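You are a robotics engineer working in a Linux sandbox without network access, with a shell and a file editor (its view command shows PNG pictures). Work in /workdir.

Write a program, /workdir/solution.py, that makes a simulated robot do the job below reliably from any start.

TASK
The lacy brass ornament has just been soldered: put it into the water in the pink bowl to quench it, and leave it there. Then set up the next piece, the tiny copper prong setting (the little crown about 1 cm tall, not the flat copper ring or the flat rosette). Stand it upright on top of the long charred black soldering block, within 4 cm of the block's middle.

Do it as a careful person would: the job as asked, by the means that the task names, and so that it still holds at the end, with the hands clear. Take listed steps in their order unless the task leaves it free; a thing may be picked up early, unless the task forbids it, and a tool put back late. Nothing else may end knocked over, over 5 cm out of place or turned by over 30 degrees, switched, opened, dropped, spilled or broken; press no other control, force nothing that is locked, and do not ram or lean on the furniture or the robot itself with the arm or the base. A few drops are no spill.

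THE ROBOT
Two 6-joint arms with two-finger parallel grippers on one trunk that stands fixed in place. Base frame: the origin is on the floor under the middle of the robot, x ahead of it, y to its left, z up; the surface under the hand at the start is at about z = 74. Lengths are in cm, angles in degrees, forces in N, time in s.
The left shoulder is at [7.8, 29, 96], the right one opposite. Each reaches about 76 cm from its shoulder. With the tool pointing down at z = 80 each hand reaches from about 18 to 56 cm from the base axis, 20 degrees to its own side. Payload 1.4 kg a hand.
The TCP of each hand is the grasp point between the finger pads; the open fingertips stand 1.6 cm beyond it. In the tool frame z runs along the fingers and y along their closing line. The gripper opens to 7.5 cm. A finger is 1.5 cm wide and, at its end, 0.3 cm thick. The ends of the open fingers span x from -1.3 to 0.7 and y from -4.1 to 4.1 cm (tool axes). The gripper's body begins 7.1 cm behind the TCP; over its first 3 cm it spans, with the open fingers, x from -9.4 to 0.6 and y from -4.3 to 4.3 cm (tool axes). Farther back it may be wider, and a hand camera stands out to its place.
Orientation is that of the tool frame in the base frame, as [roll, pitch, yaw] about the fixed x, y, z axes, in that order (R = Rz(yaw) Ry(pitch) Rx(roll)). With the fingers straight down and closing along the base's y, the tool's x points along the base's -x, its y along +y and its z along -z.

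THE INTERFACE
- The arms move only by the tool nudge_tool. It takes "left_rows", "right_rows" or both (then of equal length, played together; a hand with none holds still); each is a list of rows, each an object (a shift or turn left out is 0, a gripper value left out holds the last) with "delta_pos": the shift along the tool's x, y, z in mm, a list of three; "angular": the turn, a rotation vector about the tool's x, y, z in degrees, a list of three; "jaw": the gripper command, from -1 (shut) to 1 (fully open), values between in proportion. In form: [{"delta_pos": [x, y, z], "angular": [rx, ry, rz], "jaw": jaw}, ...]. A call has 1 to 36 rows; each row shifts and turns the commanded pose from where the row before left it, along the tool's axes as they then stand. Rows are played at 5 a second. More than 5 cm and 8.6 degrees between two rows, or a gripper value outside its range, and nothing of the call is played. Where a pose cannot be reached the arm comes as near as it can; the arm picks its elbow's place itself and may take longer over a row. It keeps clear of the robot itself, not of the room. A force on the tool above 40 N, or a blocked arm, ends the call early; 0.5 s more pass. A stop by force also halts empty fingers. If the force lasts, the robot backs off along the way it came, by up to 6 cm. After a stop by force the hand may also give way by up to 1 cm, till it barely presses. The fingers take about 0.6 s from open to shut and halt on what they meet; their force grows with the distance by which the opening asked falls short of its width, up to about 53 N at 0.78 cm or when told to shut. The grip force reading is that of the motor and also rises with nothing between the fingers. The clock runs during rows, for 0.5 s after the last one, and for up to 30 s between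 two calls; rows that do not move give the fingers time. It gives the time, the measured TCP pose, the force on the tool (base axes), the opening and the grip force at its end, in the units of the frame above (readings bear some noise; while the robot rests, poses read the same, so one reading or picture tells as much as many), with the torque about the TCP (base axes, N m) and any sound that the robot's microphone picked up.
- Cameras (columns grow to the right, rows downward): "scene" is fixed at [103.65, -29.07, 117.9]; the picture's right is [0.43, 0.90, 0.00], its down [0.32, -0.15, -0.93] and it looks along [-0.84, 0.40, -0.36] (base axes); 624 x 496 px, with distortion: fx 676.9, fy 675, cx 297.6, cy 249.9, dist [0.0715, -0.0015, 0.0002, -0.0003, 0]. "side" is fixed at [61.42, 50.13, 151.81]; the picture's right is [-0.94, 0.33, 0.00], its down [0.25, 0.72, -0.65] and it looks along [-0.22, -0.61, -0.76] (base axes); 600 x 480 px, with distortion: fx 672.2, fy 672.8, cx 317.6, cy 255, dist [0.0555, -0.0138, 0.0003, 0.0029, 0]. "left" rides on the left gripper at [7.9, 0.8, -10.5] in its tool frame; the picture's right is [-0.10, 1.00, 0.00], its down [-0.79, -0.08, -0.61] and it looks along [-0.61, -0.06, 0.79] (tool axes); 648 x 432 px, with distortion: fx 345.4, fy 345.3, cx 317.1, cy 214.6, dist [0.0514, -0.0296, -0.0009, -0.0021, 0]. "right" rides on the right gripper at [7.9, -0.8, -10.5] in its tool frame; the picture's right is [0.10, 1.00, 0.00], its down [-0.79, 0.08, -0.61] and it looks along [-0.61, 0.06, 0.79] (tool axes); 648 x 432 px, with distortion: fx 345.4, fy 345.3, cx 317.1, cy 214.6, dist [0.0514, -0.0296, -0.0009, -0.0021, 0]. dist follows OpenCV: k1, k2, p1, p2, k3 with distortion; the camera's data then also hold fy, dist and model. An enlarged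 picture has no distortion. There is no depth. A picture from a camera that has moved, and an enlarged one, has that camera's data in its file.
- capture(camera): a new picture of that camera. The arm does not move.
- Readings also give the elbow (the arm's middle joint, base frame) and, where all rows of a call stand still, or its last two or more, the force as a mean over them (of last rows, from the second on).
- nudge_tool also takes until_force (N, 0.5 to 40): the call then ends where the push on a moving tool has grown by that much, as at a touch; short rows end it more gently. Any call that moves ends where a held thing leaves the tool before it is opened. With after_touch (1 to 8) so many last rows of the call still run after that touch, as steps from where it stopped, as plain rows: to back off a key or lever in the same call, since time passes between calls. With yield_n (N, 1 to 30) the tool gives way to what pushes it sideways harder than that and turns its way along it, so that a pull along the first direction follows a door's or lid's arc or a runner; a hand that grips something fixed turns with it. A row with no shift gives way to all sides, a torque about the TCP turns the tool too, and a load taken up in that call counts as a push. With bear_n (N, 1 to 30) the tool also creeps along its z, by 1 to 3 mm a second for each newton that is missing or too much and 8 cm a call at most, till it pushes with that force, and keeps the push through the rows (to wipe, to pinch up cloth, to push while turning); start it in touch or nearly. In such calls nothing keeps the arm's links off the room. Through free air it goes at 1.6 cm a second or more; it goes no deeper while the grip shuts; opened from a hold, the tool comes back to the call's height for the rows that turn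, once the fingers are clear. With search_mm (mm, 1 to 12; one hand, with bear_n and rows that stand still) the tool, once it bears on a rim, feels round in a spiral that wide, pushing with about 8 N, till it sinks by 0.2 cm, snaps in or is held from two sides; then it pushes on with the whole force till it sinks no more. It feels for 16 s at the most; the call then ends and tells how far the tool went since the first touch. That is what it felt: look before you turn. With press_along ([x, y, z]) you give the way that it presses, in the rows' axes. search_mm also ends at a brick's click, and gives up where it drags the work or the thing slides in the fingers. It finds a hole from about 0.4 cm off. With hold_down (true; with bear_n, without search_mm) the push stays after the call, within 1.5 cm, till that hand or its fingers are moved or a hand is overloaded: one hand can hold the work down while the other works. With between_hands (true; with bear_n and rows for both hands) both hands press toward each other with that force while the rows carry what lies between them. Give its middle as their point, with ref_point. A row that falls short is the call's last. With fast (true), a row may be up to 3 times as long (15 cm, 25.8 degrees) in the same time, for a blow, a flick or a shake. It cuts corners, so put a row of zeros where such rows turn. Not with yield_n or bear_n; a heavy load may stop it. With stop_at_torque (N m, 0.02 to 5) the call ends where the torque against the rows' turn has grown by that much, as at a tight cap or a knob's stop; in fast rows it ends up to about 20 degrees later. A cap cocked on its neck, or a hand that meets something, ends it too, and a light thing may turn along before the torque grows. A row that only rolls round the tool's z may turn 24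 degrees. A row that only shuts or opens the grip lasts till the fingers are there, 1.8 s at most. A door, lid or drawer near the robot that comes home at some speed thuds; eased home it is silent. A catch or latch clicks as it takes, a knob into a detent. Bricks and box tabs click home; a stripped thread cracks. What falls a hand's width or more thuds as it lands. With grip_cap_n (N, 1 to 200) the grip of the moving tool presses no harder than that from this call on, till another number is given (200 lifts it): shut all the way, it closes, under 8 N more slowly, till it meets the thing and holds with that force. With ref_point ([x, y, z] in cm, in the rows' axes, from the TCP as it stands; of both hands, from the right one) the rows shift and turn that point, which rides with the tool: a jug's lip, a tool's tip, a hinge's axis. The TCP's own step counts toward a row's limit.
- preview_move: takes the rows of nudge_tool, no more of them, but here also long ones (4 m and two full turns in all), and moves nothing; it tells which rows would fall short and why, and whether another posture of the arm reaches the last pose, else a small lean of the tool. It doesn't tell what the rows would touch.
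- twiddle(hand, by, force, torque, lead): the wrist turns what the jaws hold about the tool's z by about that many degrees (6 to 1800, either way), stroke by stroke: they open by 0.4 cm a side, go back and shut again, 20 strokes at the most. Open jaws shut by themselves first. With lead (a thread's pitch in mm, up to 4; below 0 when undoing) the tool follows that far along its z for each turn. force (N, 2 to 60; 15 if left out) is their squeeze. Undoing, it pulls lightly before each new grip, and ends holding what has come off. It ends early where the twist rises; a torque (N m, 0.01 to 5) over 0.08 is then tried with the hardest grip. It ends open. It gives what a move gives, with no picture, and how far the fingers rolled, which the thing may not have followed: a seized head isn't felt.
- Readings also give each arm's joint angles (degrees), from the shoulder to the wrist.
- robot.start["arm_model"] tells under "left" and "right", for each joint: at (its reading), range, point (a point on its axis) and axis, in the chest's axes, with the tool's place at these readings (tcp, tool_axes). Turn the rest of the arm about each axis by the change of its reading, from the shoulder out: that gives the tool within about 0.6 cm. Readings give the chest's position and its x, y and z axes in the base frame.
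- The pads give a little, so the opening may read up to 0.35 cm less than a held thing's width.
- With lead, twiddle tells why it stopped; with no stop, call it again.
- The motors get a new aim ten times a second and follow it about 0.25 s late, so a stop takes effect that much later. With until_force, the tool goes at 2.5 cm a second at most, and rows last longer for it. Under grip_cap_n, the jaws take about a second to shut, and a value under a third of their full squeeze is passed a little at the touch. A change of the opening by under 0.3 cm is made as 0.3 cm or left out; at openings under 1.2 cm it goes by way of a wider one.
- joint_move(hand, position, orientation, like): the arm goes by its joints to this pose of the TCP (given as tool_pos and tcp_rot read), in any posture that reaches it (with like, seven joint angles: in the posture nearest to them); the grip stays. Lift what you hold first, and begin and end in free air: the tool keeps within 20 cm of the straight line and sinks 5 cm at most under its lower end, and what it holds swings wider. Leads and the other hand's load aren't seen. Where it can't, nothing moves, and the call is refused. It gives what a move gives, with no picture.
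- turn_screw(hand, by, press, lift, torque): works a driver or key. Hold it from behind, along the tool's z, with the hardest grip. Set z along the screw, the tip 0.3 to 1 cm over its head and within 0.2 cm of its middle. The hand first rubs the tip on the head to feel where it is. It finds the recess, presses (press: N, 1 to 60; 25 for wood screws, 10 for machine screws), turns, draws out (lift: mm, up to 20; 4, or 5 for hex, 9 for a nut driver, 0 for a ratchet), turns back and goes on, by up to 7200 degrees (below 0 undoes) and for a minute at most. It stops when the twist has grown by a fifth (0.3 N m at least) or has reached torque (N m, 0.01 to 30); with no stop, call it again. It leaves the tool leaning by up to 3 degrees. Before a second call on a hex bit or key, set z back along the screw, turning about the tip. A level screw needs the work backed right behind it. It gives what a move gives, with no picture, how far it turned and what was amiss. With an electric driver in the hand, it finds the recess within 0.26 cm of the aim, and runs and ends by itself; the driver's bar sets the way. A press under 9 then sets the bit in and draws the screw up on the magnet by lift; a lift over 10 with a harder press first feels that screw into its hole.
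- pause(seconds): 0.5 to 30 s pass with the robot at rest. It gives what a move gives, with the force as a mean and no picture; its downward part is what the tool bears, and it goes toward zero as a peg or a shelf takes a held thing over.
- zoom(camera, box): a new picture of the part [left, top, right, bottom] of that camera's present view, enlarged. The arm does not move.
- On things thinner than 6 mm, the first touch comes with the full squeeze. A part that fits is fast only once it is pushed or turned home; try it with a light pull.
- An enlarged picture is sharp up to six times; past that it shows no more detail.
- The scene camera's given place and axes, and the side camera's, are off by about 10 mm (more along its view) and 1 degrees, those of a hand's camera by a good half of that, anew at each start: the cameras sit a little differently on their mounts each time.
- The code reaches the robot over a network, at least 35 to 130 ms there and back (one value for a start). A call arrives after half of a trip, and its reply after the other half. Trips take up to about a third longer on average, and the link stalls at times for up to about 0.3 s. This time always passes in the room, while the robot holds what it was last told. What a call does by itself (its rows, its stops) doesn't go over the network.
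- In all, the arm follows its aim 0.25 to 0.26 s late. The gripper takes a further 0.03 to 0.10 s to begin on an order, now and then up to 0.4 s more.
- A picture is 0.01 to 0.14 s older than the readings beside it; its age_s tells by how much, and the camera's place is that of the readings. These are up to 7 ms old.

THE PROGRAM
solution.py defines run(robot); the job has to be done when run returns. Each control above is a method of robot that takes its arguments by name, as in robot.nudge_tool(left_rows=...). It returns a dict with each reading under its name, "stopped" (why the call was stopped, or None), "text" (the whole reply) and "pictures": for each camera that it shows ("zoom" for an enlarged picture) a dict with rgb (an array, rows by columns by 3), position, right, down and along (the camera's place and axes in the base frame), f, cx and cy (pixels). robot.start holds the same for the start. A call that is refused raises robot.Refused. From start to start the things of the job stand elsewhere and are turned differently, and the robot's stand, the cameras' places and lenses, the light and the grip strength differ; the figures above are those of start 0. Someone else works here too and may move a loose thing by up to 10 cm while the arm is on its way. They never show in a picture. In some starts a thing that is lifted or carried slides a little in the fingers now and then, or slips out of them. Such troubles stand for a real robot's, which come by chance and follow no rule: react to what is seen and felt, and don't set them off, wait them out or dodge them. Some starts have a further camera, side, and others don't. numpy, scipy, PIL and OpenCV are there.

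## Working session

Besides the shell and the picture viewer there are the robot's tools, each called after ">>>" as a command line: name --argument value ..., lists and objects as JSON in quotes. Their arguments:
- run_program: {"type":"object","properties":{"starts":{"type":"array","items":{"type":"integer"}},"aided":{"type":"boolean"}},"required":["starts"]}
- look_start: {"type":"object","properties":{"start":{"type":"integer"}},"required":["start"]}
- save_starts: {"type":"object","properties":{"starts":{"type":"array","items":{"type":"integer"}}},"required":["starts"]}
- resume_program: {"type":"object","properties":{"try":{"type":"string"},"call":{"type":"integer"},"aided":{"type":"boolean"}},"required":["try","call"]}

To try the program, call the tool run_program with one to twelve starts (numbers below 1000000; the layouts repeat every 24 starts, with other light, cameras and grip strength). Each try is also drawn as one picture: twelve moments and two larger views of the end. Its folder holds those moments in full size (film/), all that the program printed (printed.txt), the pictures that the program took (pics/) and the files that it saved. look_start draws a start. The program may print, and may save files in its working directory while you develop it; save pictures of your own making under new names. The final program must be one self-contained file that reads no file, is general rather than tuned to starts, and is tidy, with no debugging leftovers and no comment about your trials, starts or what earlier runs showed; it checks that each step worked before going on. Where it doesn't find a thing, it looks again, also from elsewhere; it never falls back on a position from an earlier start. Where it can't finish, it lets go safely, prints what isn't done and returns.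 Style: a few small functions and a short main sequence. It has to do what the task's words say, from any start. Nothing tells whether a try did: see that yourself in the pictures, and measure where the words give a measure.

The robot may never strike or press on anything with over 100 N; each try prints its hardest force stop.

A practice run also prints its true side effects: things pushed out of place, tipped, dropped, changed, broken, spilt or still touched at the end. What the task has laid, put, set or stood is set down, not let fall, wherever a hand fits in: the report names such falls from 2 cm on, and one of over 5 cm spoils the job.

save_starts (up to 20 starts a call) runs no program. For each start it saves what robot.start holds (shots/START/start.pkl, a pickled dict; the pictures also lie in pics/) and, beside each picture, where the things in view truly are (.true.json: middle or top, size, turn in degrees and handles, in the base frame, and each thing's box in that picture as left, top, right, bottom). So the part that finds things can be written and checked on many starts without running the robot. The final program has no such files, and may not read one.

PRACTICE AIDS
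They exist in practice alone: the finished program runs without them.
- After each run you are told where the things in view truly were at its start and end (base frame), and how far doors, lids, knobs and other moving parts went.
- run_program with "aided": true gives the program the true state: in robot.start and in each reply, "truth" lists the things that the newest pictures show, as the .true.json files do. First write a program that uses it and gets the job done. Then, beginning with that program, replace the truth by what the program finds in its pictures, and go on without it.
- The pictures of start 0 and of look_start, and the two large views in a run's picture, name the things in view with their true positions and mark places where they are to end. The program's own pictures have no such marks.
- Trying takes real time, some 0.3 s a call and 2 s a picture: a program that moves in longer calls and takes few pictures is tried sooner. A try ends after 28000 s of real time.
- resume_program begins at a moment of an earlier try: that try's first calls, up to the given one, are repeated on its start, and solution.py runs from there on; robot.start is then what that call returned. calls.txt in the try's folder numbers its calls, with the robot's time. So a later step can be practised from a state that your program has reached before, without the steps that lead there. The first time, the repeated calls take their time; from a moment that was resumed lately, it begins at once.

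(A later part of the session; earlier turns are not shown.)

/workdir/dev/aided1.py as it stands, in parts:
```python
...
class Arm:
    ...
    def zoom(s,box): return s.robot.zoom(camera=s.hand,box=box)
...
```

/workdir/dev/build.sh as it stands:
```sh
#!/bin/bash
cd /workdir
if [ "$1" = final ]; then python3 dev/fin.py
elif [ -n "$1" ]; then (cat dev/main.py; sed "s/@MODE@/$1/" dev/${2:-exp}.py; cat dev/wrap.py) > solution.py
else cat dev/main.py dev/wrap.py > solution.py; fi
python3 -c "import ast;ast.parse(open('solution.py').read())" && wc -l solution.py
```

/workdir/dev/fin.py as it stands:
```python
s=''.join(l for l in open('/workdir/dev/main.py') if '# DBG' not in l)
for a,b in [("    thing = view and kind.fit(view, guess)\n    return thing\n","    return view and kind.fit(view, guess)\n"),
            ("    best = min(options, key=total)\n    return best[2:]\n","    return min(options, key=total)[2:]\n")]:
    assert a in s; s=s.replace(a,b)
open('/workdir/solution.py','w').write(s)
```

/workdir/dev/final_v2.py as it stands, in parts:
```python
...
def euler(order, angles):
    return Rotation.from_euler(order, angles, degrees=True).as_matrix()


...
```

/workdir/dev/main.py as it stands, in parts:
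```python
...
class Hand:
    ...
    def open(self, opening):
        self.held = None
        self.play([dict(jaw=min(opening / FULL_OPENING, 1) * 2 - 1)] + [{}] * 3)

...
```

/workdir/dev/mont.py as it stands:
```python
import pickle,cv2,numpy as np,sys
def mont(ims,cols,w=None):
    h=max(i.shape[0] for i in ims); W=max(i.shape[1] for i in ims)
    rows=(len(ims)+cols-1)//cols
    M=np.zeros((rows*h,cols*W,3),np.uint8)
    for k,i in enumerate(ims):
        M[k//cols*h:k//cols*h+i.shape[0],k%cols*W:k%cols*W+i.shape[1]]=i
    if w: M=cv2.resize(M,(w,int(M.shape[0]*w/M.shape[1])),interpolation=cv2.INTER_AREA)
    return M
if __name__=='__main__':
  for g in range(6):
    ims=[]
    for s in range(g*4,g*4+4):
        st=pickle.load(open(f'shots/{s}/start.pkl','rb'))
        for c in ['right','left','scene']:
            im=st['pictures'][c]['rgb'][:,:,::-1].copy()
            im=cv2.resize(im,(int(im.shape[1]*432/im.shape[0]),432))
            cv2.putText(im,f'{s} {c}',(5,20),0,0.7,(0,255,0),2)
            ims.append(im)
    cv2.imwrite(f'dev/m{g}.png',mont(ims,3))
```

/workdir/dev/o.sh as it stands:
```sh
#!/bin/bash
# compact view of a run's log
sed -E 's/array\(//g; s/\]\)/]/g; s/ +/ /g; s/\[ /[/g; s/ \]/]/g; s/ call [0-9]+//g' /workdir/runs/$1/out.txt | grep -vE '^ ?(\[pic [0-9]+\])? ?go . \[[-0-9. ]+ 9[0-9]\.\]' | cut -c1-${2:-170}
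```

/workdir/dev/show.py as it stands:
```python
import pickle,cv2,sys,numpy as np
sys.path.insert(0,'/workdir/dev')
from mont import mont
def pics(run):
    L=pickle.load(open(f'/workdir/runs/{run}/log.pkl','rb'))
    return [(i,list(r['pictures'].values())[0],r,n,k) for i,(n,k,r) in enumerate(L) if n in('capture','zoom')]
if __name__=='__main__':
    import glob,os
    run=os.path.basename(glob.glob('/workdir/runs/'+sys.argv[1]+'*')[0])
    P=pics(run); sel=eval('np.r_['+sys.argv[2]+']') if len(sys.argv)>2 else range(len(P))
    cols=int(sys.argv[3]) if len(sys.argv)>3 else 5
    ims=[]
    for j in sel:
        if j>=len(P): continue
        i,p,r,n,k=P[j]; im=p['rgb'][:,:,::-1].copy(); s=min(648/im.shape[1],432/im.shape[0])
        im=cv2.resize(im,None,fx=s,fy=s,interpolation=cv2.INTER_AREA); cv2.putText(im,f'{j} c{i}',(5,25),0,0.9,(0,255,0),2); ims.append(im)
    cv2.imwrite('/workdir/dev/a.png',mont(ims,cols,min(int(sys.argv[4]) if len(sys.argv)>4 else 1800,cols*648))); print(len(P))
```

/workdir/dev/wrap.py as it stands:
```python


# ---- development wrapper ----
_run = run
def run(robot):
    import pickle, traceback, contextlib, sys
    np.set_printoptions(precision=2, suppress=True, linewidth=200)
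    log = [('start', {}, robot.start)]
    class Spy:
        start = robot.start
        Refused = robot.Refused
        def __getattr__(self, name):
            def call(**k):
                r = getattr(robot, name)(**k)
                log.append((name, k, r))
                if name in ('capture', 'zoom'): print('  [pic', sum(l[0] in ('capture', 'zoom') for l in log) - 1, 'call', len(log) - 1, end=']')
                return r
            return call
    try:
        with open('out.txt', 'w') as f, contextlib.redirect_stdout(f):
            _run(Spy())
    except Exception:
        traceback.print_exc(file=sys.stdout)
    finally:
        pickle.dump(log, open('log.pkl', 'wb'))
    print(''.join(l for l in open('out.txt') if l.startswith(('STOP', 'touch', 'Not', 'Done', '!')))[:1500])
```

View /workdir/dev/a.png

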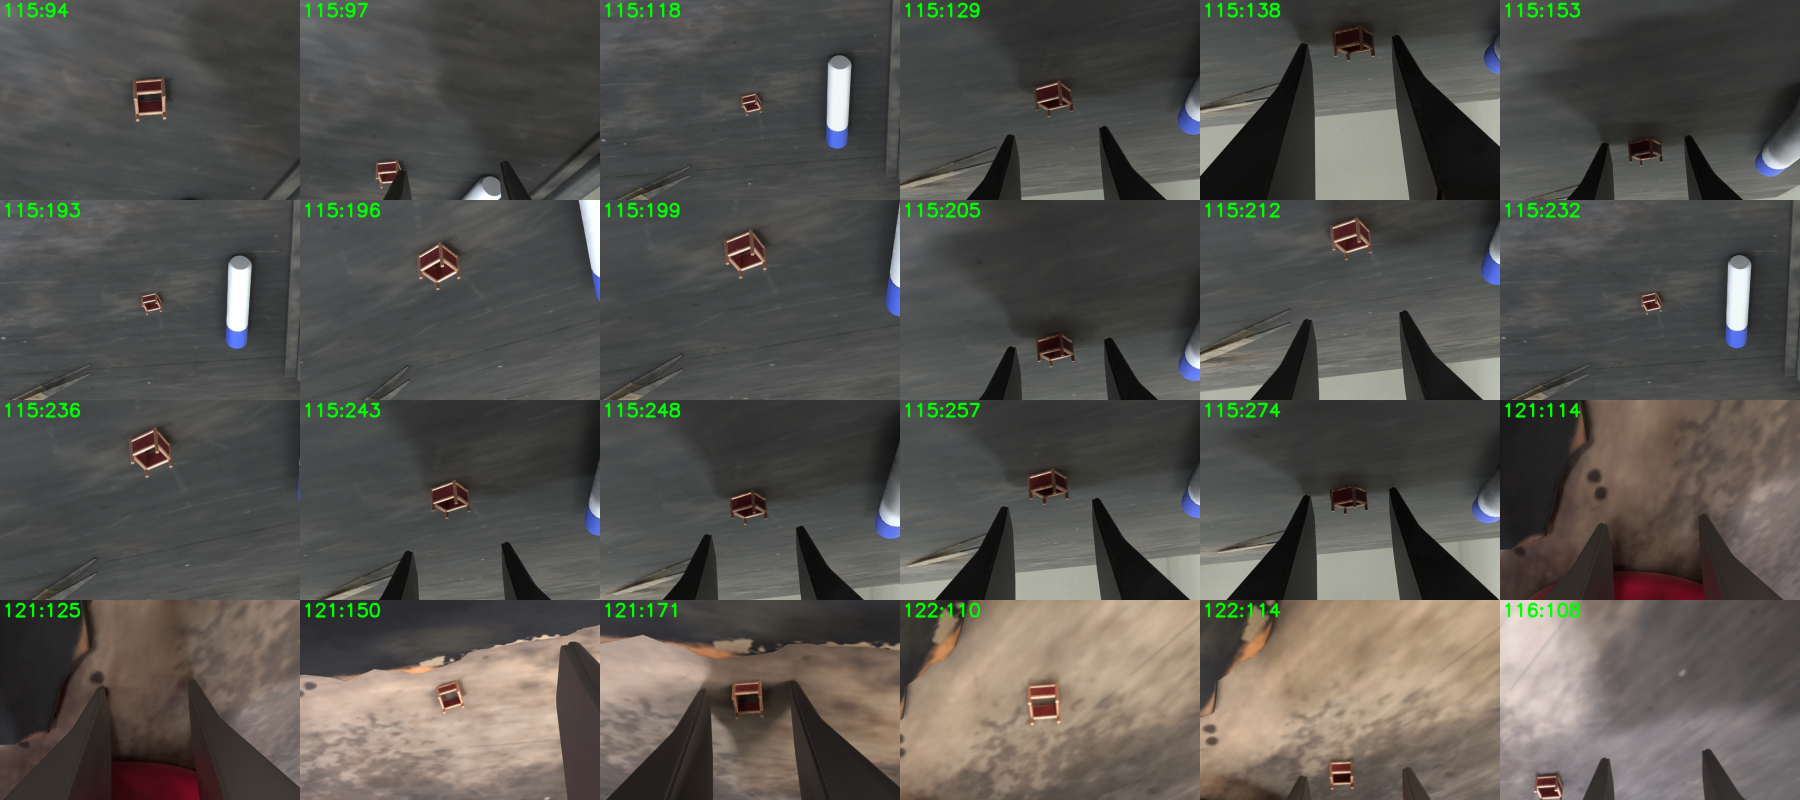

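>>> run_program --starts '[115,121]' --aided true

```text
start 115: the program ran to its end; ended at 182 s after 143 calls; force stops 0; side effects: none; picture: runs/032_start115/film.png
truly, at the start (base frame, cm): brass filigree ornament middle [35.4, -9.1, 78.2], turned -90.0 degrees; pink quench bowl middle [49.0, -13.0, 76.8], turned -90.0 degrees; copper prong setting middle [59.0, 9.7, 74.4], turned 22.0 degrees; charred soldering block middle [33.6, 1.8, 76.1], turned -90.0 degrees; round wooden block middle [30.3, -17.5, 78.1], turned -90.0 degrees; flux brush middle [23.7, -11.4, 76.8], turned -91.0 degrees; flux dish middle [23.9, -13.6, 75.5], turned -90.0 degrees; sooted clay tile middle [28.9, 2.4, 74.4], turned -90.0 degrees; copper halo ring middle [23.5, -22.8, 74.1], turned -90.0 degrees; steel binding wire middle [29.0, -26.0, 74.0], turned -90.0 degrees; broken black tile middle [38.7, 4.8, 74.4], turned -90.0 degrees; jump ring middle [31.5, -30.2, 74.0], turned -90.0 degrees; chain nose pliers handle middle [23.4, -31.7, 74.5], turned to 0.0 degrees (shut 0.0, open 35.0); tiny copper rosette middle [43.5, -23.1, 74.1], turned -90.0 degrees; chain nose pliers middle [26.2, -31.6, 74.5], turned -90.0 degrees; bent wire snippet middle [33.9, -32.7, 74.0], turned -90.0 degrees
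truly, at the end (base frame, cm): brass filigree ornament middle [48.6, -13.3, 75.3], turned -153.0 degrees; pink quench bowl middle [49.0, -13.0, 76.8], turned -90.0 degrees; copper prong setting middle [33.6, 1.2, 77.8], turned -46.0 degrees; charred soldering block middle [33.6, 1.7, 76.1], turned -90.0 degrees; broken black tile middle [38.7, 4.8, 74.4], turned -90.0 degrees; solder chip middle [35.2, -3.5, 77.4], turned 21.0 degrees; solder chip middle [35.6, -3.6, 77.4], turned -90.0 degrees; solder chip middle [35.0, -4.0, 77.4], turned 58.0 degrees; sooted clay tile middle [28.9, 2.4, 74.4], turned -90.0 degrees; solder chip middle [35.8, -4.3, 77.4], turned -53.0 degrees; solder chip middle [35.5, -4.5, 77.4], turned -16.0 degrees; chain nose pliers middle [26.2, -31.6, 74.5], turned -90.0 degrees; bent copper strip middle [29.6, -34.9, 74.0], turned -90.0 degrees; chain nose pliers handle middle [23.4, -31.7, 74.5], turned to 0.0 degrees (shut 0.0, open 35.0); jump ring middle [31.5, -30.2, 74.0], turned -90.0 degrees; brass square middle [31.6, -39.4, 74.0], turned -90.0 degrees
truly, parts that move: chain nose pliers handle turns from 0 (shut) to 35 (open) degrees: 0 at the start, 0 to 0 on the way, 0 at the end; blue lined tool drawer slides from 0 (shut) to 330 (open) mm: 0 at the start, 0 to 0 on the way, 0 at the end; steel tweezers leaf turns from 0 (shut) to 5 (open) degrees: -0 at the start, -0 to -0 on the way, -0 at the end
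Done: the ornament lies in the water and the crown stands on the block.

start 121: the program ran to its end; ended at 172 s after 150 calls; force stops 0; side effects: none; picture: runs/032_start121/film.png
truly, at the start (base frame, cm): brass filigree ornament middle [40.4, 0.9, 78.2], turned -90.0 degrees; pink quench bowl middle [54.0, -3.0, 76.8], turned -90.0 degrees; copper prong setting middle [51.1, 8.5, 74.4], turned 119.0 degrees; charred soldering block middle [38.6, 11.8, 76.1], turned -90.0 degrees; flux brush middle [28.7, -1.4, 76.8], turned -91.0 degrees; round wooden block middle [35.3, -7.5, 78.1], turned -90.0 degrees; flux dish middle [28.9, -3.6, 75.5], turned -90.0 degrees; copper halo ring middle [28.5, -12.8, 74.1], turned -90.0 degrees; sooted clay tile middle [33.9, 12.4, 74.4], turned -90.0 degrees; broken black tile middle [43.7, 14.8, 74.4], turned -90.0 degrees; steel binding wire middle [34.0, -16.0, 74.0], turned -90.0 degrees; chain nose pliers handle middle [28.4, -21.7, 74.5], turned to 0.0 degrees (shut 0.0, open 35.0); chain nose pliers middle [31.2, -21.6, 74.5], turned -90.0 degrees; jump ring middle [36.5, -20.2, 74.0], turned -90.0 degrees; bent copper strip middle [34.6, -24.9, 74.0], turned -90.0 degrees; tiny copper rosette middle [48.5, -13.1, 74.1], turned -90.0 degrees
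truly, at the end (base frame, cm): brass filigree ornament middle [53.8, -3.1, 75.3], turned -144.0 degrees; pink quench bowl middle [54.0, -2.9, 76.8], turned -90.0 degrees; copper prong setting middle [38.5, 11.6, 77.8], turned 149.0 degrees; charred soldering block middle [38.6, 11.7, 76.1], turned -90.0 degrees; solder chip middle [40.2, 6.5, 77.4], turned 21.0 degrees; solder chip middle [40.0, 6.0, 77.4], turned 58.0 degrees; solder chip middle [40.6, 6.4, 77.4], turned -90.0 degrees; solder chip middle [40.5, 5.5, 77.4], turned -16.0 degrees; solder chip middle [40.8, 5.7, 77.4], turned -53.0 degrees; sooted clay tile middle [33.9, 12.4, 74.4], turned -90.0 degrees; flux brush middle [28.7, -1.4, 76.8], turned -91.0 degrees; fine copper wire middle [34.2, -33.3, 74.0], turned -90.0 degrees; rusty chasing punch middle [34.4, -39.2, 74.6], turned -90.0 degrees; bright copper wire middle [36.2, -31.4, 74.2], turned -90.0 degrees; fine copper wire middle [35.1, -38.9, 74.0], turned -90.0 degrees; fine copper wire middle [34.9, -39.2, 74.0], turned -90.0 degrees
truly, parts that move: chain nose pliers handle turns from 0 (shut) to 35 (open) degrees: 0 at the start, 0 to 0 on the way, 0 at the end; blue lined tool drawer slides from 0 (shut) to 330 (open) mm: 0 at the start, 0 to 0 on the way, 0 at the end
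Done: the ornament lies in the water and the crown stands on the block.
```

```bash
cd /workdir; paste <(grep -E 'capture|zoom' runs/031_start115/calls.txt) <(ls runs/031_start115/pics | grep png | grep -v ^000) | sed -n '24,34p'; python3 - <<'E'
import json,glob,numpy as np
for f in sorted(glob.glob('/workdir/runs/031_start115/pics/*zoom.json')):
    n=int(f.split('/')[-1][:3])
    if 110<n<280:
        j=json.load(open(f)); print(n,np.round(j['position'],1),np.round(j['along'],2))
E
dev/build.sh crown res
```

```text
74 96.0 s zoom	088_zoom.png
75 97.5 s zoom	089_zoom.png
77 102.2 s zoom	092_zoom.png
79 105.7 s zoom	094_zoom.png
81 108.2 s zoom	097_zoom.png
87 118.2 s capture	104_left.png
90 120.7 s capture	107_left.png
92 122.5 s capture	110_left.png
94 124.2 s capture	112_left.png
96 125.5 s capture	114_left.png
97 133.0 s capture	115_left.png
117 [ 25.4  11.1 107.5] [ 0.64 -0.06 -0.77]
118 [ 25.4  11.1 107.5] [ 0.64 -0.06 -0.77]
120 [52.5 11.4 85.6] [ 0.97 -0.17 -0.18]
123 [52.5 11.3 85.6] [ 0.97 -0.17 -0.18]
127 [55.5 10.9 81.2] [ 0.96 -0.2  -0.18]
129 [55.9 10.8 79.2] [ 0.97 -0.19 -0.17]
138 [55.2 11.  76.6] [ 0.96 -0.19 -0.21]
153 [55.6 10.9 77.6] [ 0.96 -0.19 -0.19]
192 [ 25.3  11.1 107.5] [ 0.64 -0.06 -0.76]
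193 [ 25.3  11.1 107.5] [ 0.64 -0.06 -0.76]
196 [53.  14.6 85.5] [ 0.91 -0.36 -0.18]
199 [52.7 11.4 85.4] [ 0.96 -0.2  -0.18]
205 [55.2 10.8 80.2] [ 0.96 -0.19 -0.2 ]
212 [55.4 10.7 80.8] [ 0.96 -0.19 -0.19]
231 [ 25.2  11.1 107.5] [ 0.64 -0.05 -0.77]
232 [ 25.2  11.1 107.5] [ 0.64 -0.05 -0.77]
234 [52.9 12.2 85.7] [ 0.95 -0.23 -0.19]
236 [53.  12.2 85.6] [ 0.95 -0.24 -0.19]
243 [55.8 12.  80.2] [ 0.94 -0.26 -0.2 ]
248 [55.7 11.9 79.2] [ 0.95 -0.26 -0.2 ]
257 [56.2 11.6 78.3] [ 0.95 -0.26 -0.18]
274 [56.1 11.6 77. ] [ 0.95 -0.26 -0.15]
941 solution.py
```

>>> resume_program --try "031_start115" --call 81 --aided true

```text
start 115: the program ran to its end; ended at 323 s after 181 calls; force stops 0; side effects: none; picture: runs/033_start115/film.png
truly, at the start (base frame, cm): brass filigree ornament middle [35.4, -9.1, 78.2], turned -90.0 degrees; pink quench bowl middle [49.0, -13.0, 76.8], turned -90.0 degrees; copper prong setting middle [59.0, 9.7, 74.4], turned 22.0 degrees; charred soldering block middle [33.6, 1.8, 76.1], turned -90.0 degrees; round wooden block middle [30.3, -17.5, 78.1], turned -90.0 degrees; flux brush middle [23.7, -11.4, 76.8], turned -91.0 degrees; flux dish middle [23.9, -13.6, 75.5], turned -90.0 degrees; sooted clay tile middle [28.9, 2.4, 74.4], turned -90.0 degrees; copper halo ring middle [23.5, -22.8, 74.1], turned -90.0 degrees; steel binding wire middle [29.0, -26.0, 74.0], turned -90.0 degrees; broken black tile middle [38.7, 4.8, 74.4], turned -90.0 degrees; jump ring middle [31.5, -30.2, 74.0], turned -90.0 degrees; chain nose pliers handle middle [23.4, -31.7, 74.5], turned to 0.0 degrees (shut 0.0, open 35.0); tiny copper rosette middle [43.5, -23.1, 74.1], turned -90.0 degrees; chain nose pliers middle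 [26.2, -31.6, 74.5], turned -90.0 degrees; bent wire snippet middle [33.9, -32.7, 74.0], turned -90.0 degrees
truly, at the end (base frame, cm): brass filigree ornament middle [48.6, -13.4, 75.3], turned -154.0 degrees; pink quench bowl middle [49.0, -13.0, 76.8], turned -90.0 degrees; copper prong setting middle [33.6, 1.4, 77.8], turned -45.0 degrees; charred soldering block middle [33.6, 1.7, 76.1], turned -90.0 degrees; solder chip middle [35.2, -3.5, 77.4], turned 21.0 degrees; broken black tile middle [38.7, 4.8, 74.4], turned -90.0 degrees; solder chip middle [35.5, -3.6, 77.4], turned -90.0 degrees; solder chip middle [35.0, -4.0, 77.4], turned 58.0 degrees; chain nose pliers middle [26.2, -31.6, 74.5], turned -90.0 degrees; solder chip middle [35.8, -4.3, 77.4], turned -53.0 degrees; sooted clay tile middle [28.9, 2.4, 74.4], turned -90.0 degrees; solder chip middle [35.5, -4.5, 77.4], turned -16.0 degrees; bent copper strip middle [29.6, -34.9, 74.0], turned -90.0 degrees; chain nose pliers handle middle [23.4, -31.7, 74.5], turned to 0.0 degrees (shut 0.0, open 35.0); jump ring middle [31.5, -30.2, 74.0], turned -90.0 degrees; brass square middle [31.6, -39.4, 74.0], turned -90.0 degrees
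truly, parts that move: chain nose pliers handle turns from 0 (shut) to 35 (open) degrees: 0 at the start, 0 to 0 on the way, 0 at the end; blue lined tool drawer slides from 0 (shut) to 330 (open) mm: 0 at the start, 0 to 0 on the way, 0 at the end; soldering tweezers leaf turns from 0 (shut) to 2 (open) degrees: -0 at the start, -0 to -0 on the way, -0 at the end
! the crown has moved
! the crown is gone from its place
Done: the ornament lies in the water and the crown stands on the block.
```

```bash
cd /workdir; dev/o.sh $(ls runs | tail -1) 150 | grep -v -E 'block|\] crown' | grep -v '\[.* 9[67]\.*\] err' | head -70
```

```text
 [pic 0] [pic 1] go l [59.18 9.92 83.1] err [0.19 -0.02 0.05] 0.7
 [pic 6]survey left [7.52 0.52 -10.25] [-0.01 -3.08 -0.1] 1512 bowl 1.335925 [48.9 -11.97 80.08]
 seen crown guess [33.72 2.19 77.85] None
 seen crown guess [68.5 8.62 74.45] ([69.41, 8.6 , 73.94], [35.69, -1.7 , -22.29], 13, [0., 0., 1.])
 choose 24.6 [348 45] 524.9 crowding 0.0
 go l [66.36 9.25 82.1] err [-0.35 -0.18 0.15] 0.8
 seen crown guess [69.41 8.6 73.94] ([68.97, 8.25, 73.95], [2.96, -0.82, -8.3], 14, [0., 0., 1.])
 choose 21.5 [356 45] 522.3 crowding 0.0
 go l [65.87 8.47 82.1] err [0.29 0.12 0.17] 0.8
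 seen crown guess [68.97 8.25 73.95] ([68.97, 7.88, 73.96], [2.82, -0.7 , -8.31], 14, [0., 0., 1.])
 go l [68.97 7.88 77.71] err [-0.05 -0.07 -0.12] 0.7
 seen crown guess [68.97 7.88 73.96] ([67.79, 8.55, 72.16], [-1.13, 0.75, -5.43], 13, [0., 0., 1.])
 go l [67.79 8.55 74.21] err [0.19 -0.1 0.49] 0.6
 seen crown guess [67.79 8.55 72.16] ([69.28, 8.08, 73.77], [1.3 , -0.37, -0.94], 14, [0., 0., 1.])
! the crown has moved
 go l [67.86 8.5 83.1] err [-0.02 0.07 -0.13] 0.7
 [pic 18]survey left [7.52 0.52 -10.26] [-0.02 -3.23 -0.09] 1459 bowl 1.3530257 [48.9 -11.98 80.09]
 seen crown guess [33.75 2.07 77.84] None
 seen crown guess [68.62 8.62 74.45] ([69.51, 8.6 , 73.91], [35.93, -1.79, -22.38], 12, [0., 0., 1.])
 choose 24.3 [348 45] 524.6 crowding 0.01
 go l [66.44 9.26 82.1] err [-0.29 -0.18 0.08] 0.8
 seen crown guess [69.51 8.6 73.91] ([69.2 , 8.16, 73.91], [3.05, -0.91, -8.28], 14, [0., 0., 1.])
 choose 25.1 [348 45] 525.5 crowding 0.02
 go l [66.13 8.82 82.1] err [0.33 0.17 0.15] 1
 seen crown guess [69.2 8.16 73.91] ([69.16, 8.15, 73.92], [2.7 , -0.83, -8.32], 14, [0., 0., 1.])
 go l [69.16 8.15 77.67] err [0.03 0.03 -0.3] 0.7
 seen crown guess [69.16 8.15 73.92] None
! the crown is gone from its place
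 go l [69.07 8.21 83.1] err [0.02 0.1 -0.] 0.6
 [pic 29]survey left [7.5 0.52 -10.24] [-0.02 -3.06 -0.23] 1422 bowl 1.2861184 [48.9 -11.98 80.09]
 seen crown guess [33.64 2.17 77.85] None
 seen crown guess [68.5 8.62 74.45] ([69.38, 8.67, 73.94], [35.68, -1.51, -22.34], 13, [0., 0., 1.])
 choose 23.1 [352 45] 523.7 crowding 0.0
 go l [66.29 9.1 82.1] err [-0.4 -0.29 0.07] 0.8
 seen crown guess [69.38 8.67 73.94] ([69.19, 8.18, 73.92], [3.29, -0.64, -8.24], 14, [0., 0., 1.])
 choose 23.3 [352 45] 523.9 crowding 0.0
 go l [66.09 8.61 82.1] err [0.04 0.24 0.22] 1
 seen crown guess [69.19 8.18 73.92] ([69.16, 8.16, 73.95], [3.03, -0.69, -8.36], 14, [0., 0., 1.])
 go l [69.16 8.16 77.7] err [0.41 -0.12 0.94] 0.6
 seen crown guess [69.16 8.16 73.95] ([68.39, 8.24, 73.96], [-1.18, 0.19, -4.68], 13, [0., 0., 1.])
 go l [68.39 8.24 76.01] err [0.08 -0.09 0.5] 0.6
 seen crown guess [68.39 8.24 73.96] ([69.25, 7.77, 73.81], [0.77, -0.38, -2.69], 14, [0., 0., 1.])
 go l [69.25 7.77 75.86] err [-0.22 0.07 -0.19] 0.6
 lower [75.67 76.31 75.08 74.99 74.76 74.43 74.21 74.3 73.64 74.3] err [0.37 -0.19 2.36] lag 2.23
 seen crown guess [69.25 7.77 73.81] ([68.39, 8.13, 74.13], [-1.23, 0.54, -0.59], 14, [0., 0., 1.])
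 go l [68.13 8.26 76.18] err [-0.22 0.03 -0.33] 0.6
 lower [75.85 75.98 76.29 76.32 76.48 75.99 75.91 75.59 74.87 74.73 74.52 74.13 74.11 74.06] err [0.18 -0.08 1.46] lag 3.41
 seen crown guess [68.39 8.13 74.13] ([69.23, 7.99, 73.71], [0.92, -0.19, -0.43], 12, [0., 0., 1.])
 go l [69.11 8.04 75.76] err [-0.4 0.04 -0.33] 0.8
 lower [75.42 75.33 74.94 74.51 74.14 74.11 74.1 74.09 74.16] err [0.5 -0.22 1.93] lag 1.93
 seen crown guess [69.23 7.99 73.71] ([69.24, 8.07, 73.76], [-0.37, 0.25, -0.44], 11, [0., 0., 1.])
 grip 1.08
 go l [69.63 7.85 81.3] err [-0.13 0. -0.37] 0.7
 choose 0.0 [-45.21 45.] 0.0 crowding 0.0
 go l [33.64 2.17 81.3] err [0.14 -0.03 0.2] 0.7
 go l [33.64 2.17 79.8] err [-0.04 0.01 0.1] 0.7
 lower [79.89 79.47 79.09 78.63 78.27 77.82 77.45 77.42 77.41 77.36 77.36] err [0.67 -0.73 4.41] lag 1.46
 go l [34.31 1.53 83.1] err [-0. -0.08 -0.] 0.6
 [pic 44]survey left [7.52 0.51 -10.25] [-0.09 -3.11 -0.2] 1466 bowl 1.3171558 [48.9 -11.98 80.09]
 seen crown guess [33.69 2.08 77.84] ([33.7 , 1.84, 77.69], [-0.19, -8.47, -18.77], 46, [0., 0., 1.])
 choose 0.1 [316 10] 0.2 crowding 0.0
 go l [33.39 2.14 83.94] err [0.28 -0.31 0.54] 0.8
 seen crown guess [33.7 1.84 77.69] ([33.76, 1.89, 77.56], [0.1 , 0.06, -6.92], 45, [0., 0., 1.])
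 seen crown guess [33.76 1.89 77.56] ([33.87, 1.96, 77.79], [-0.1 , -8.02, -18.05], 46, [0., 0., 1.])
```

```bash
cd /workdir/dev; python3 - <<'E'
import pickle,numpy as np
np.set_printoptions(precision=1,suppress=True,linewidth=200)
L=pickle.load(open('../runs/033_start115/log.pkl','rb'))
pic=-1
for i,(n,k,r) in enumerate(L):
    if n in('capture','zoom'): pic+=1
    if 9<=pic<=12 or 22<=pic<=24 or 33<=pic<=35:
        if n=='zoom':
            p=r['pictures']['zoom']; t=[o for o in r.get('truth',[]) if 'prong' in str(o)]
            print(i,'pic',pic,'age',p.get('age_s'),str(t)[:0])
        elif n=='nudge_tool':
            d=np.sum([x.get('delta_pos',[0,0,0]) for x in k['left_rows']],0)
            print(i,len(k['left_rows']),d,np.array(r['left_tool_pos']),np.array(r['left_tcp_rot']),np.array(r['left_joint angles'])[[0,1,3,4,5,6]],r['text'][:70].replace('\n',' ') if 'short' in r['text'] or 'reach' in r['text'] else '')
E
python3 show.py 033_start115 10,11,12,23,24,34,35,36 4 1400
```

```text
20 pic 9 age 0.033 
21 12 [-236.1   19.7  250.2] [65.2  9.2 83.1] [178.7  41.7 168.5] [20.8 62.6 50.5 25.7 97.5  7. ] 
22 pic 10 age 0.036 
23 4 [0 0 0] [65.3  9.1 83.1] [178.7  41.8 168.6] [20.9 62.8 50.2 25.7 97.5  7.1] 
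24 2 [ 2.3 -6.6  0.2] [65.4  8.7 83.1] [179.5  42.5 175.3] [ 22.1  63.6  48.8  26.5 102.1  13. ] 
25 pic 11 age 0.034 
26 2 [ 9.4 -5.5 53. ] [67.5  8.1 77.5] [178.4  40.7 174.9] [ 22.   85.2  17.5  38.3 102.4  13. ] 
27 1 [-10.1  -0.3  -2.9] [68.1  7.9 78.4] [178.8  42.6 175.3] [ 22.   85.2  16.3  37.5 102.8  13. ] 
28 pic 12 age 0.046 
29 2 [31.5  6.2 17. ] [67.2  8.4 75.5] [178.9  42.8 175.5] [ 21.8  77.4  39.   22.4 102.7  12.9] 
30 1 [3.7 1.5 1.2] [67.1  8.6 75.5] [178.8  42.3 175.5] [ 21.7  77.4  38.6  23.3 102.6  12.9] 
31 1 [2.8 0.2 1.9] [67.1  8.6 75.4] [178.8  41.9 175.4] [ 21.6  77.9  37.7  24.1 102.4  12.9] 
32 1 [ 1.9 -0.1  1.3] [67.1  8.6 75.5] [178.9  42.  175.4] [ 21.6  77.7  38.   23.8 102.4  12.9] 
33 1 [ 2.3 -0.1  1.4] [67.2  8.5 75.5] [178.9  42.4 175.4] [ 21.7  77.6  38.2  23.4 102.5  12.8] 
53 pic 22 age 0.051 
54 4 [0 0 0] [65.7  9.1 83.1] [178.3  42.3 168.3] [20.8 63.5 49.2 25.6 97.8  6.8] 
55 pic 23 age 0.04 
56 2 [ 9.8 -3.7 52.7] [67.8  8.4 77.3] [179.1  39.9 167.6] [20.4 84.5 19.  36.9 96.   6.2] 
57 1 [-10.2   0.3  -3.9] [68.4  8.3 78.2] [179.2  41.7 167.4] [20.2 84.8 17.3 36.5 95.9  5.7] 
58 pic 24 age 0.035 
59 4 [0 0 0] [68.3  8.4 77.8] [179.2  41.8 167.4] [20.2 82.  24.  32.5 95.9  5.7] 
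60 3 [-41.    0.6 -45.8] [68.4  8.4 81.3] [179.3  42.4 167.5] [20.2 81.  18.5 38.4 95.9  5.7] clock: 188.6 left_tool_pos: [68.43, 8.36, 81.28] left_tcp_rot: [179.3,
61 1 [-13.7   0.1 -16.4] [68.2  8.5 82.4] [179.3  42.4 167.5] [20.2 78.3 21.5 38.1 95.9  5.7] clock: 189.4 left_tool_pos: [68.21, 8.47, 82.36] left_tcp_rot: [179.3,
62 1 [-8.1 -0.4 -7.7] [68.2  8.5 82.6] [179.3  42.5 167.5] [20.2 76.9 23.9 37.1 95.9  5.7] clock: 190.2 left_tool_pos: [68.15, 8.47, 82.62] left_tcp_rot: [179.3,
63 1 [-6.2 -0.3 -5.2] [68.3  8.5 83.9] [179.3  43.  167.5] [20.2 78.6 17.5 41.2 95.9  5.7] clock: 191.0 left_tool_pos: [68.31, 8.47, 83.93] left_tcp_rot: [179.3,
64 15 [ 318.6   27.9 -274.5] [28.3 16.3 98.2] [179.4  -2.7 179.5] [26.9  8.7 95.3 78.7 89.3 26.3] 
65 4 [0 0 0] [28.3 16.3 98.2] [179.4  -2.8 179.4] [26.9  8.7 95.3 78.8 89.3 26.3] 
79 pic 33 age 0.019 
80 4 [0 0 0] [65.3  8.9 83.2] [179.   42.3 172.7] [ 21.6  63.1  49.7  26.1 100.5  10.7] 
81 pic 34 age 0.044 
82 2 [ 8.  -3.7 54.9] [68.2  8.5 78. ] [179.1  41.4 171.9] [20.7 85.3 16.4 37.8 99.3  9.6] 
83 1 [-4.  -1.7 -1.9] [69.   8.2 79.9] [179.4  43.9 171.8] [20.9 84.3 15.6 37.  99.3  9.2] 
84 1 [9.6 0.2 4.1] [67.8  8.4 77.3] [178.4  40.4 171. ] [21.  86.4 15.5 38.6 99.4  9.2] 
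85 1 [-7.6 -0.2 -3.6] [68.   8.5 77.5] [178.6  40.9 171.2] [20.8 86.3 15.3 38.3 99.3  9.2] 
86 1 [-5.6 -1.  -3.1] [68.8  8.2 79.5] [179.3  43.3 171.7] [20.9 84.6 15.5 37.3 99.3  9.2] 
87 pic 35 age 0.029 
88 1 [26.5  0.  10.9] [66.2  9.  73.2] [177.7  37.8 170.9] [21.1 81.9 32.7 28.6 99.5  9.6] 
89 2 [-27.6  -2.6 -15.5] [68.5  8.1 78.9] [179.8  44.5 172.2] [21.1 77.1 32.7 26.5 99.5  9.5] 
90 1 [14.6  1.   5.8] [68.1  8.3 78.3] [179.5  43.5 172. ] [21.  76.9 34.1 26.4 99.4  9.5] 
91 1 [7.9 0.1 4.2] [67.9  8.2 77.9] [179.5  43.2 171.9] [21.1 76.7 35.3 25.7 99.4  9.6] 
92 1 [5.5 0.6 3.3] [67.7  8.3 77.3] [179.1  42.3 171.6] [21.2 77.7 34.  26.8 99.4  9.5] 
50
```

View /workdir/dev/a.png

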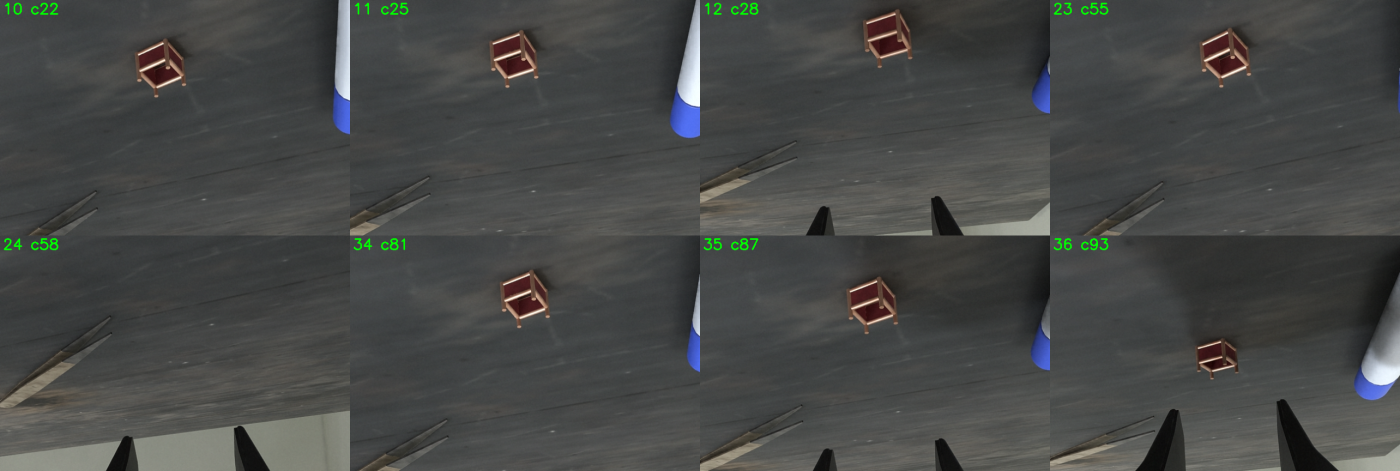

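```bash
cd /workdir/dev; python3 - <<'E'
import pickle,glob,numpy as np
np.set_printoptions(precision=2,suppress=True,linewidth=200)
rows=[]
for f in sorted(glob.glob('../runs/03[23]*/log.pkl')+glob.glob('../runs/014*/log.pkl')+glob.glob('../runs/030*/log.pkl')):
    L=pickle.load(open(f,'rb'))
    for (n0,k0,r0),(n,k,r) in zip(L,L[1:]):
        if n in('capture','zoom') and n0=='nudge_tool':
            s=k['camera']
            if s+'_tool_pos' not in r: print('no readings',r.keys()); raise SystemExit
            d=np.array(r[s+'_tool_pos'])-r0[s+'_tool_pos']
            rows.append((r0[s+'_joint angles'][3],np.linalg.norm(d),r['clock']-r0['clock']))
            if np.linalg.norm(d)>0.45: print(f.split('/')[2],s,np.array(r0[s+'_tool_pos']),d,'elbow',r0[s+'_joint angles'][3],round(r['clock']-r0['clock'],2))
R=np.array(rows)
for a,b in [(0,30),(30,45),(45,60),(60,80),(80,180)]:
    m=(R[:,0]>=a)&(R[:,0]<b); print(a,b,m.sum(),np.percentile(R[m,1],[50,90,100]) if m.any() else '')
E
```

```text
no readings dict_keys(['stopped', 'text', 'taken', 'pictures'])
```

```bash
cd /workdir/dev; python3 - <<'E'
import pickle,glob,numpy as np,sys
sys.path.insert(0,'/workdir/dev')
import final_v2 as S
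np.set_printoptions(precision=2,suppress=True,linewidth=200)
rows=[]
for f in sorted(glob.glob('../runs/03[23]*/log.pkl')+glob.glob('../runs/014*/log.pkl')+glob.glob('../runs/030*/log.pkl')):
    L=pickle.load(open(f,'rb')); st=L[0][2]; M={}
    def cam(p): return np.array(p['position']),np.c_[p['right'],p['down'],p['along']]
    def tool(r,s): return np.array(r[s+'_tool_pos']),S.euler('xyz',r[s+'_tcp_rot'])
    first={k['camera']:r['pictures'][k['camera']] for n,k,r in L[1:3] if n=='capture'}
    for s in('left','right'):
        c,C=cam(st['pictures'].get(s) or first[s]); t,T=tool(st,s); M[s]=(T.T@(c-t),T.T@C)
    for (n0,k0,r0),(n,k,r) in zip(L,L[1:]):
        if n in('capture','zoom') and n0=='nudge_tool':
            s=k['camera']; c,C=cam(list(r['pictures'].values())[0]); T=C@M[s][1].T; t=c-T@M[s][0]
            d=t-tool(r0,s)[0]; a=np.degrees(S.Rotation.from_matrix(T@tool(r0,s)[1].T).magnitude())
            rows.append((r0[s+'_joint angles'][3],np.linalg.norm(d),a))
            if np.linalg.norm(d)>0.6: print(f.split('/')[2],s,n,tool(r0,s)[0],d,round(a,1),'elbow',r0[s+'_joint angles'][3])
R=np.array(rows)
for a,b in [(0,30),(30,45),(45,60),(60,80),(80,180)]:
    m=(R[:,0]>=a)&(R[:,0]<b); print(a,b,m.sum(),np.percentile(R[m,1],[50,90,100]) if m.any() else '',np.percentile(R[m,2],[50,90,100]) if m.any() else '')
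E
```

```text
033_start115 left zoom [68.78  8.16 79.47] [ 0.13 -0.07  0.62] 0.8 elbow 15.5
0 30 4 [0.49 0.62 0.63] [0.62 0.75 0.77]
30 45 15 [0.09 0.11 0.14] [0.08 0.11 0.17]
45 60 50 [0.07 0.11 0.22] [0.08 0.16 0.37]
60 80 169 [0.05 0.1  0.15] [0.08 0.15 0.24]
80 180 329 [0.05 0.09 0.16] [0.07 0.13 0.3 ]
```

```bash
cd /workdir; cat dev/build.sh; diff dev/main.py dev/main_v5.py | head -20; dev/build.sh final; cmp solution.py dev/final_v2.py && echo same; wc -l solution.py
```

```text
#!/bin/bash
cd /workdir
if [ "$1" = final ]; then python3 dev/fin.py
elif [ -n "$1" ]; then (cat dev/main.py; sed "s/@MODE@/$1/" dev/${2:-exp}.py; cat dev/wrap.py) > solution.py
else cat dev/main.py dev/wrap.py > solution.py; fi
python3 -c "import ast;ast.parse(open('solution.py').read())" && wc -l solution.py
51c51
<     radius: float
---
>     half: float  # half the width of such a close view
448,449c448,449
<     eye, points = face_on(view, guess.at, 3.4, 30)
<     size, margin = len(points), 72
---
>     eye, points = face_on(view, guess.at, 2.2, 30)
>     size, margin = len(points), 36
509d508
<         self.blocked = []  # closing lines with which the fingers did not get round a thing
648c647
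< ORNAMENT = Kind("ornament", spot_ornament, fit_ornament, radius=3, opening=FULL_OPENING, force=15, widths=(1.3, 7),
---
> ORNAMENT = Kind("ornament", spot_ornament, fit_ornament, half=6, opening=FULL_OPENING, force=15, widths=(1.3, 7),
650c649
< CROWN = Kind("crown", spot_crown, fit_crown, radius=1, opening=3.2, force=12, widths=(0.55, 1.7),
---
> CROWN = Kind("crown", spot_crown, fit_crown, half=2.6, opening=3.2, force=12, widths=(0.55, 1.7),
885 solution.py
same
885 solution.py
```

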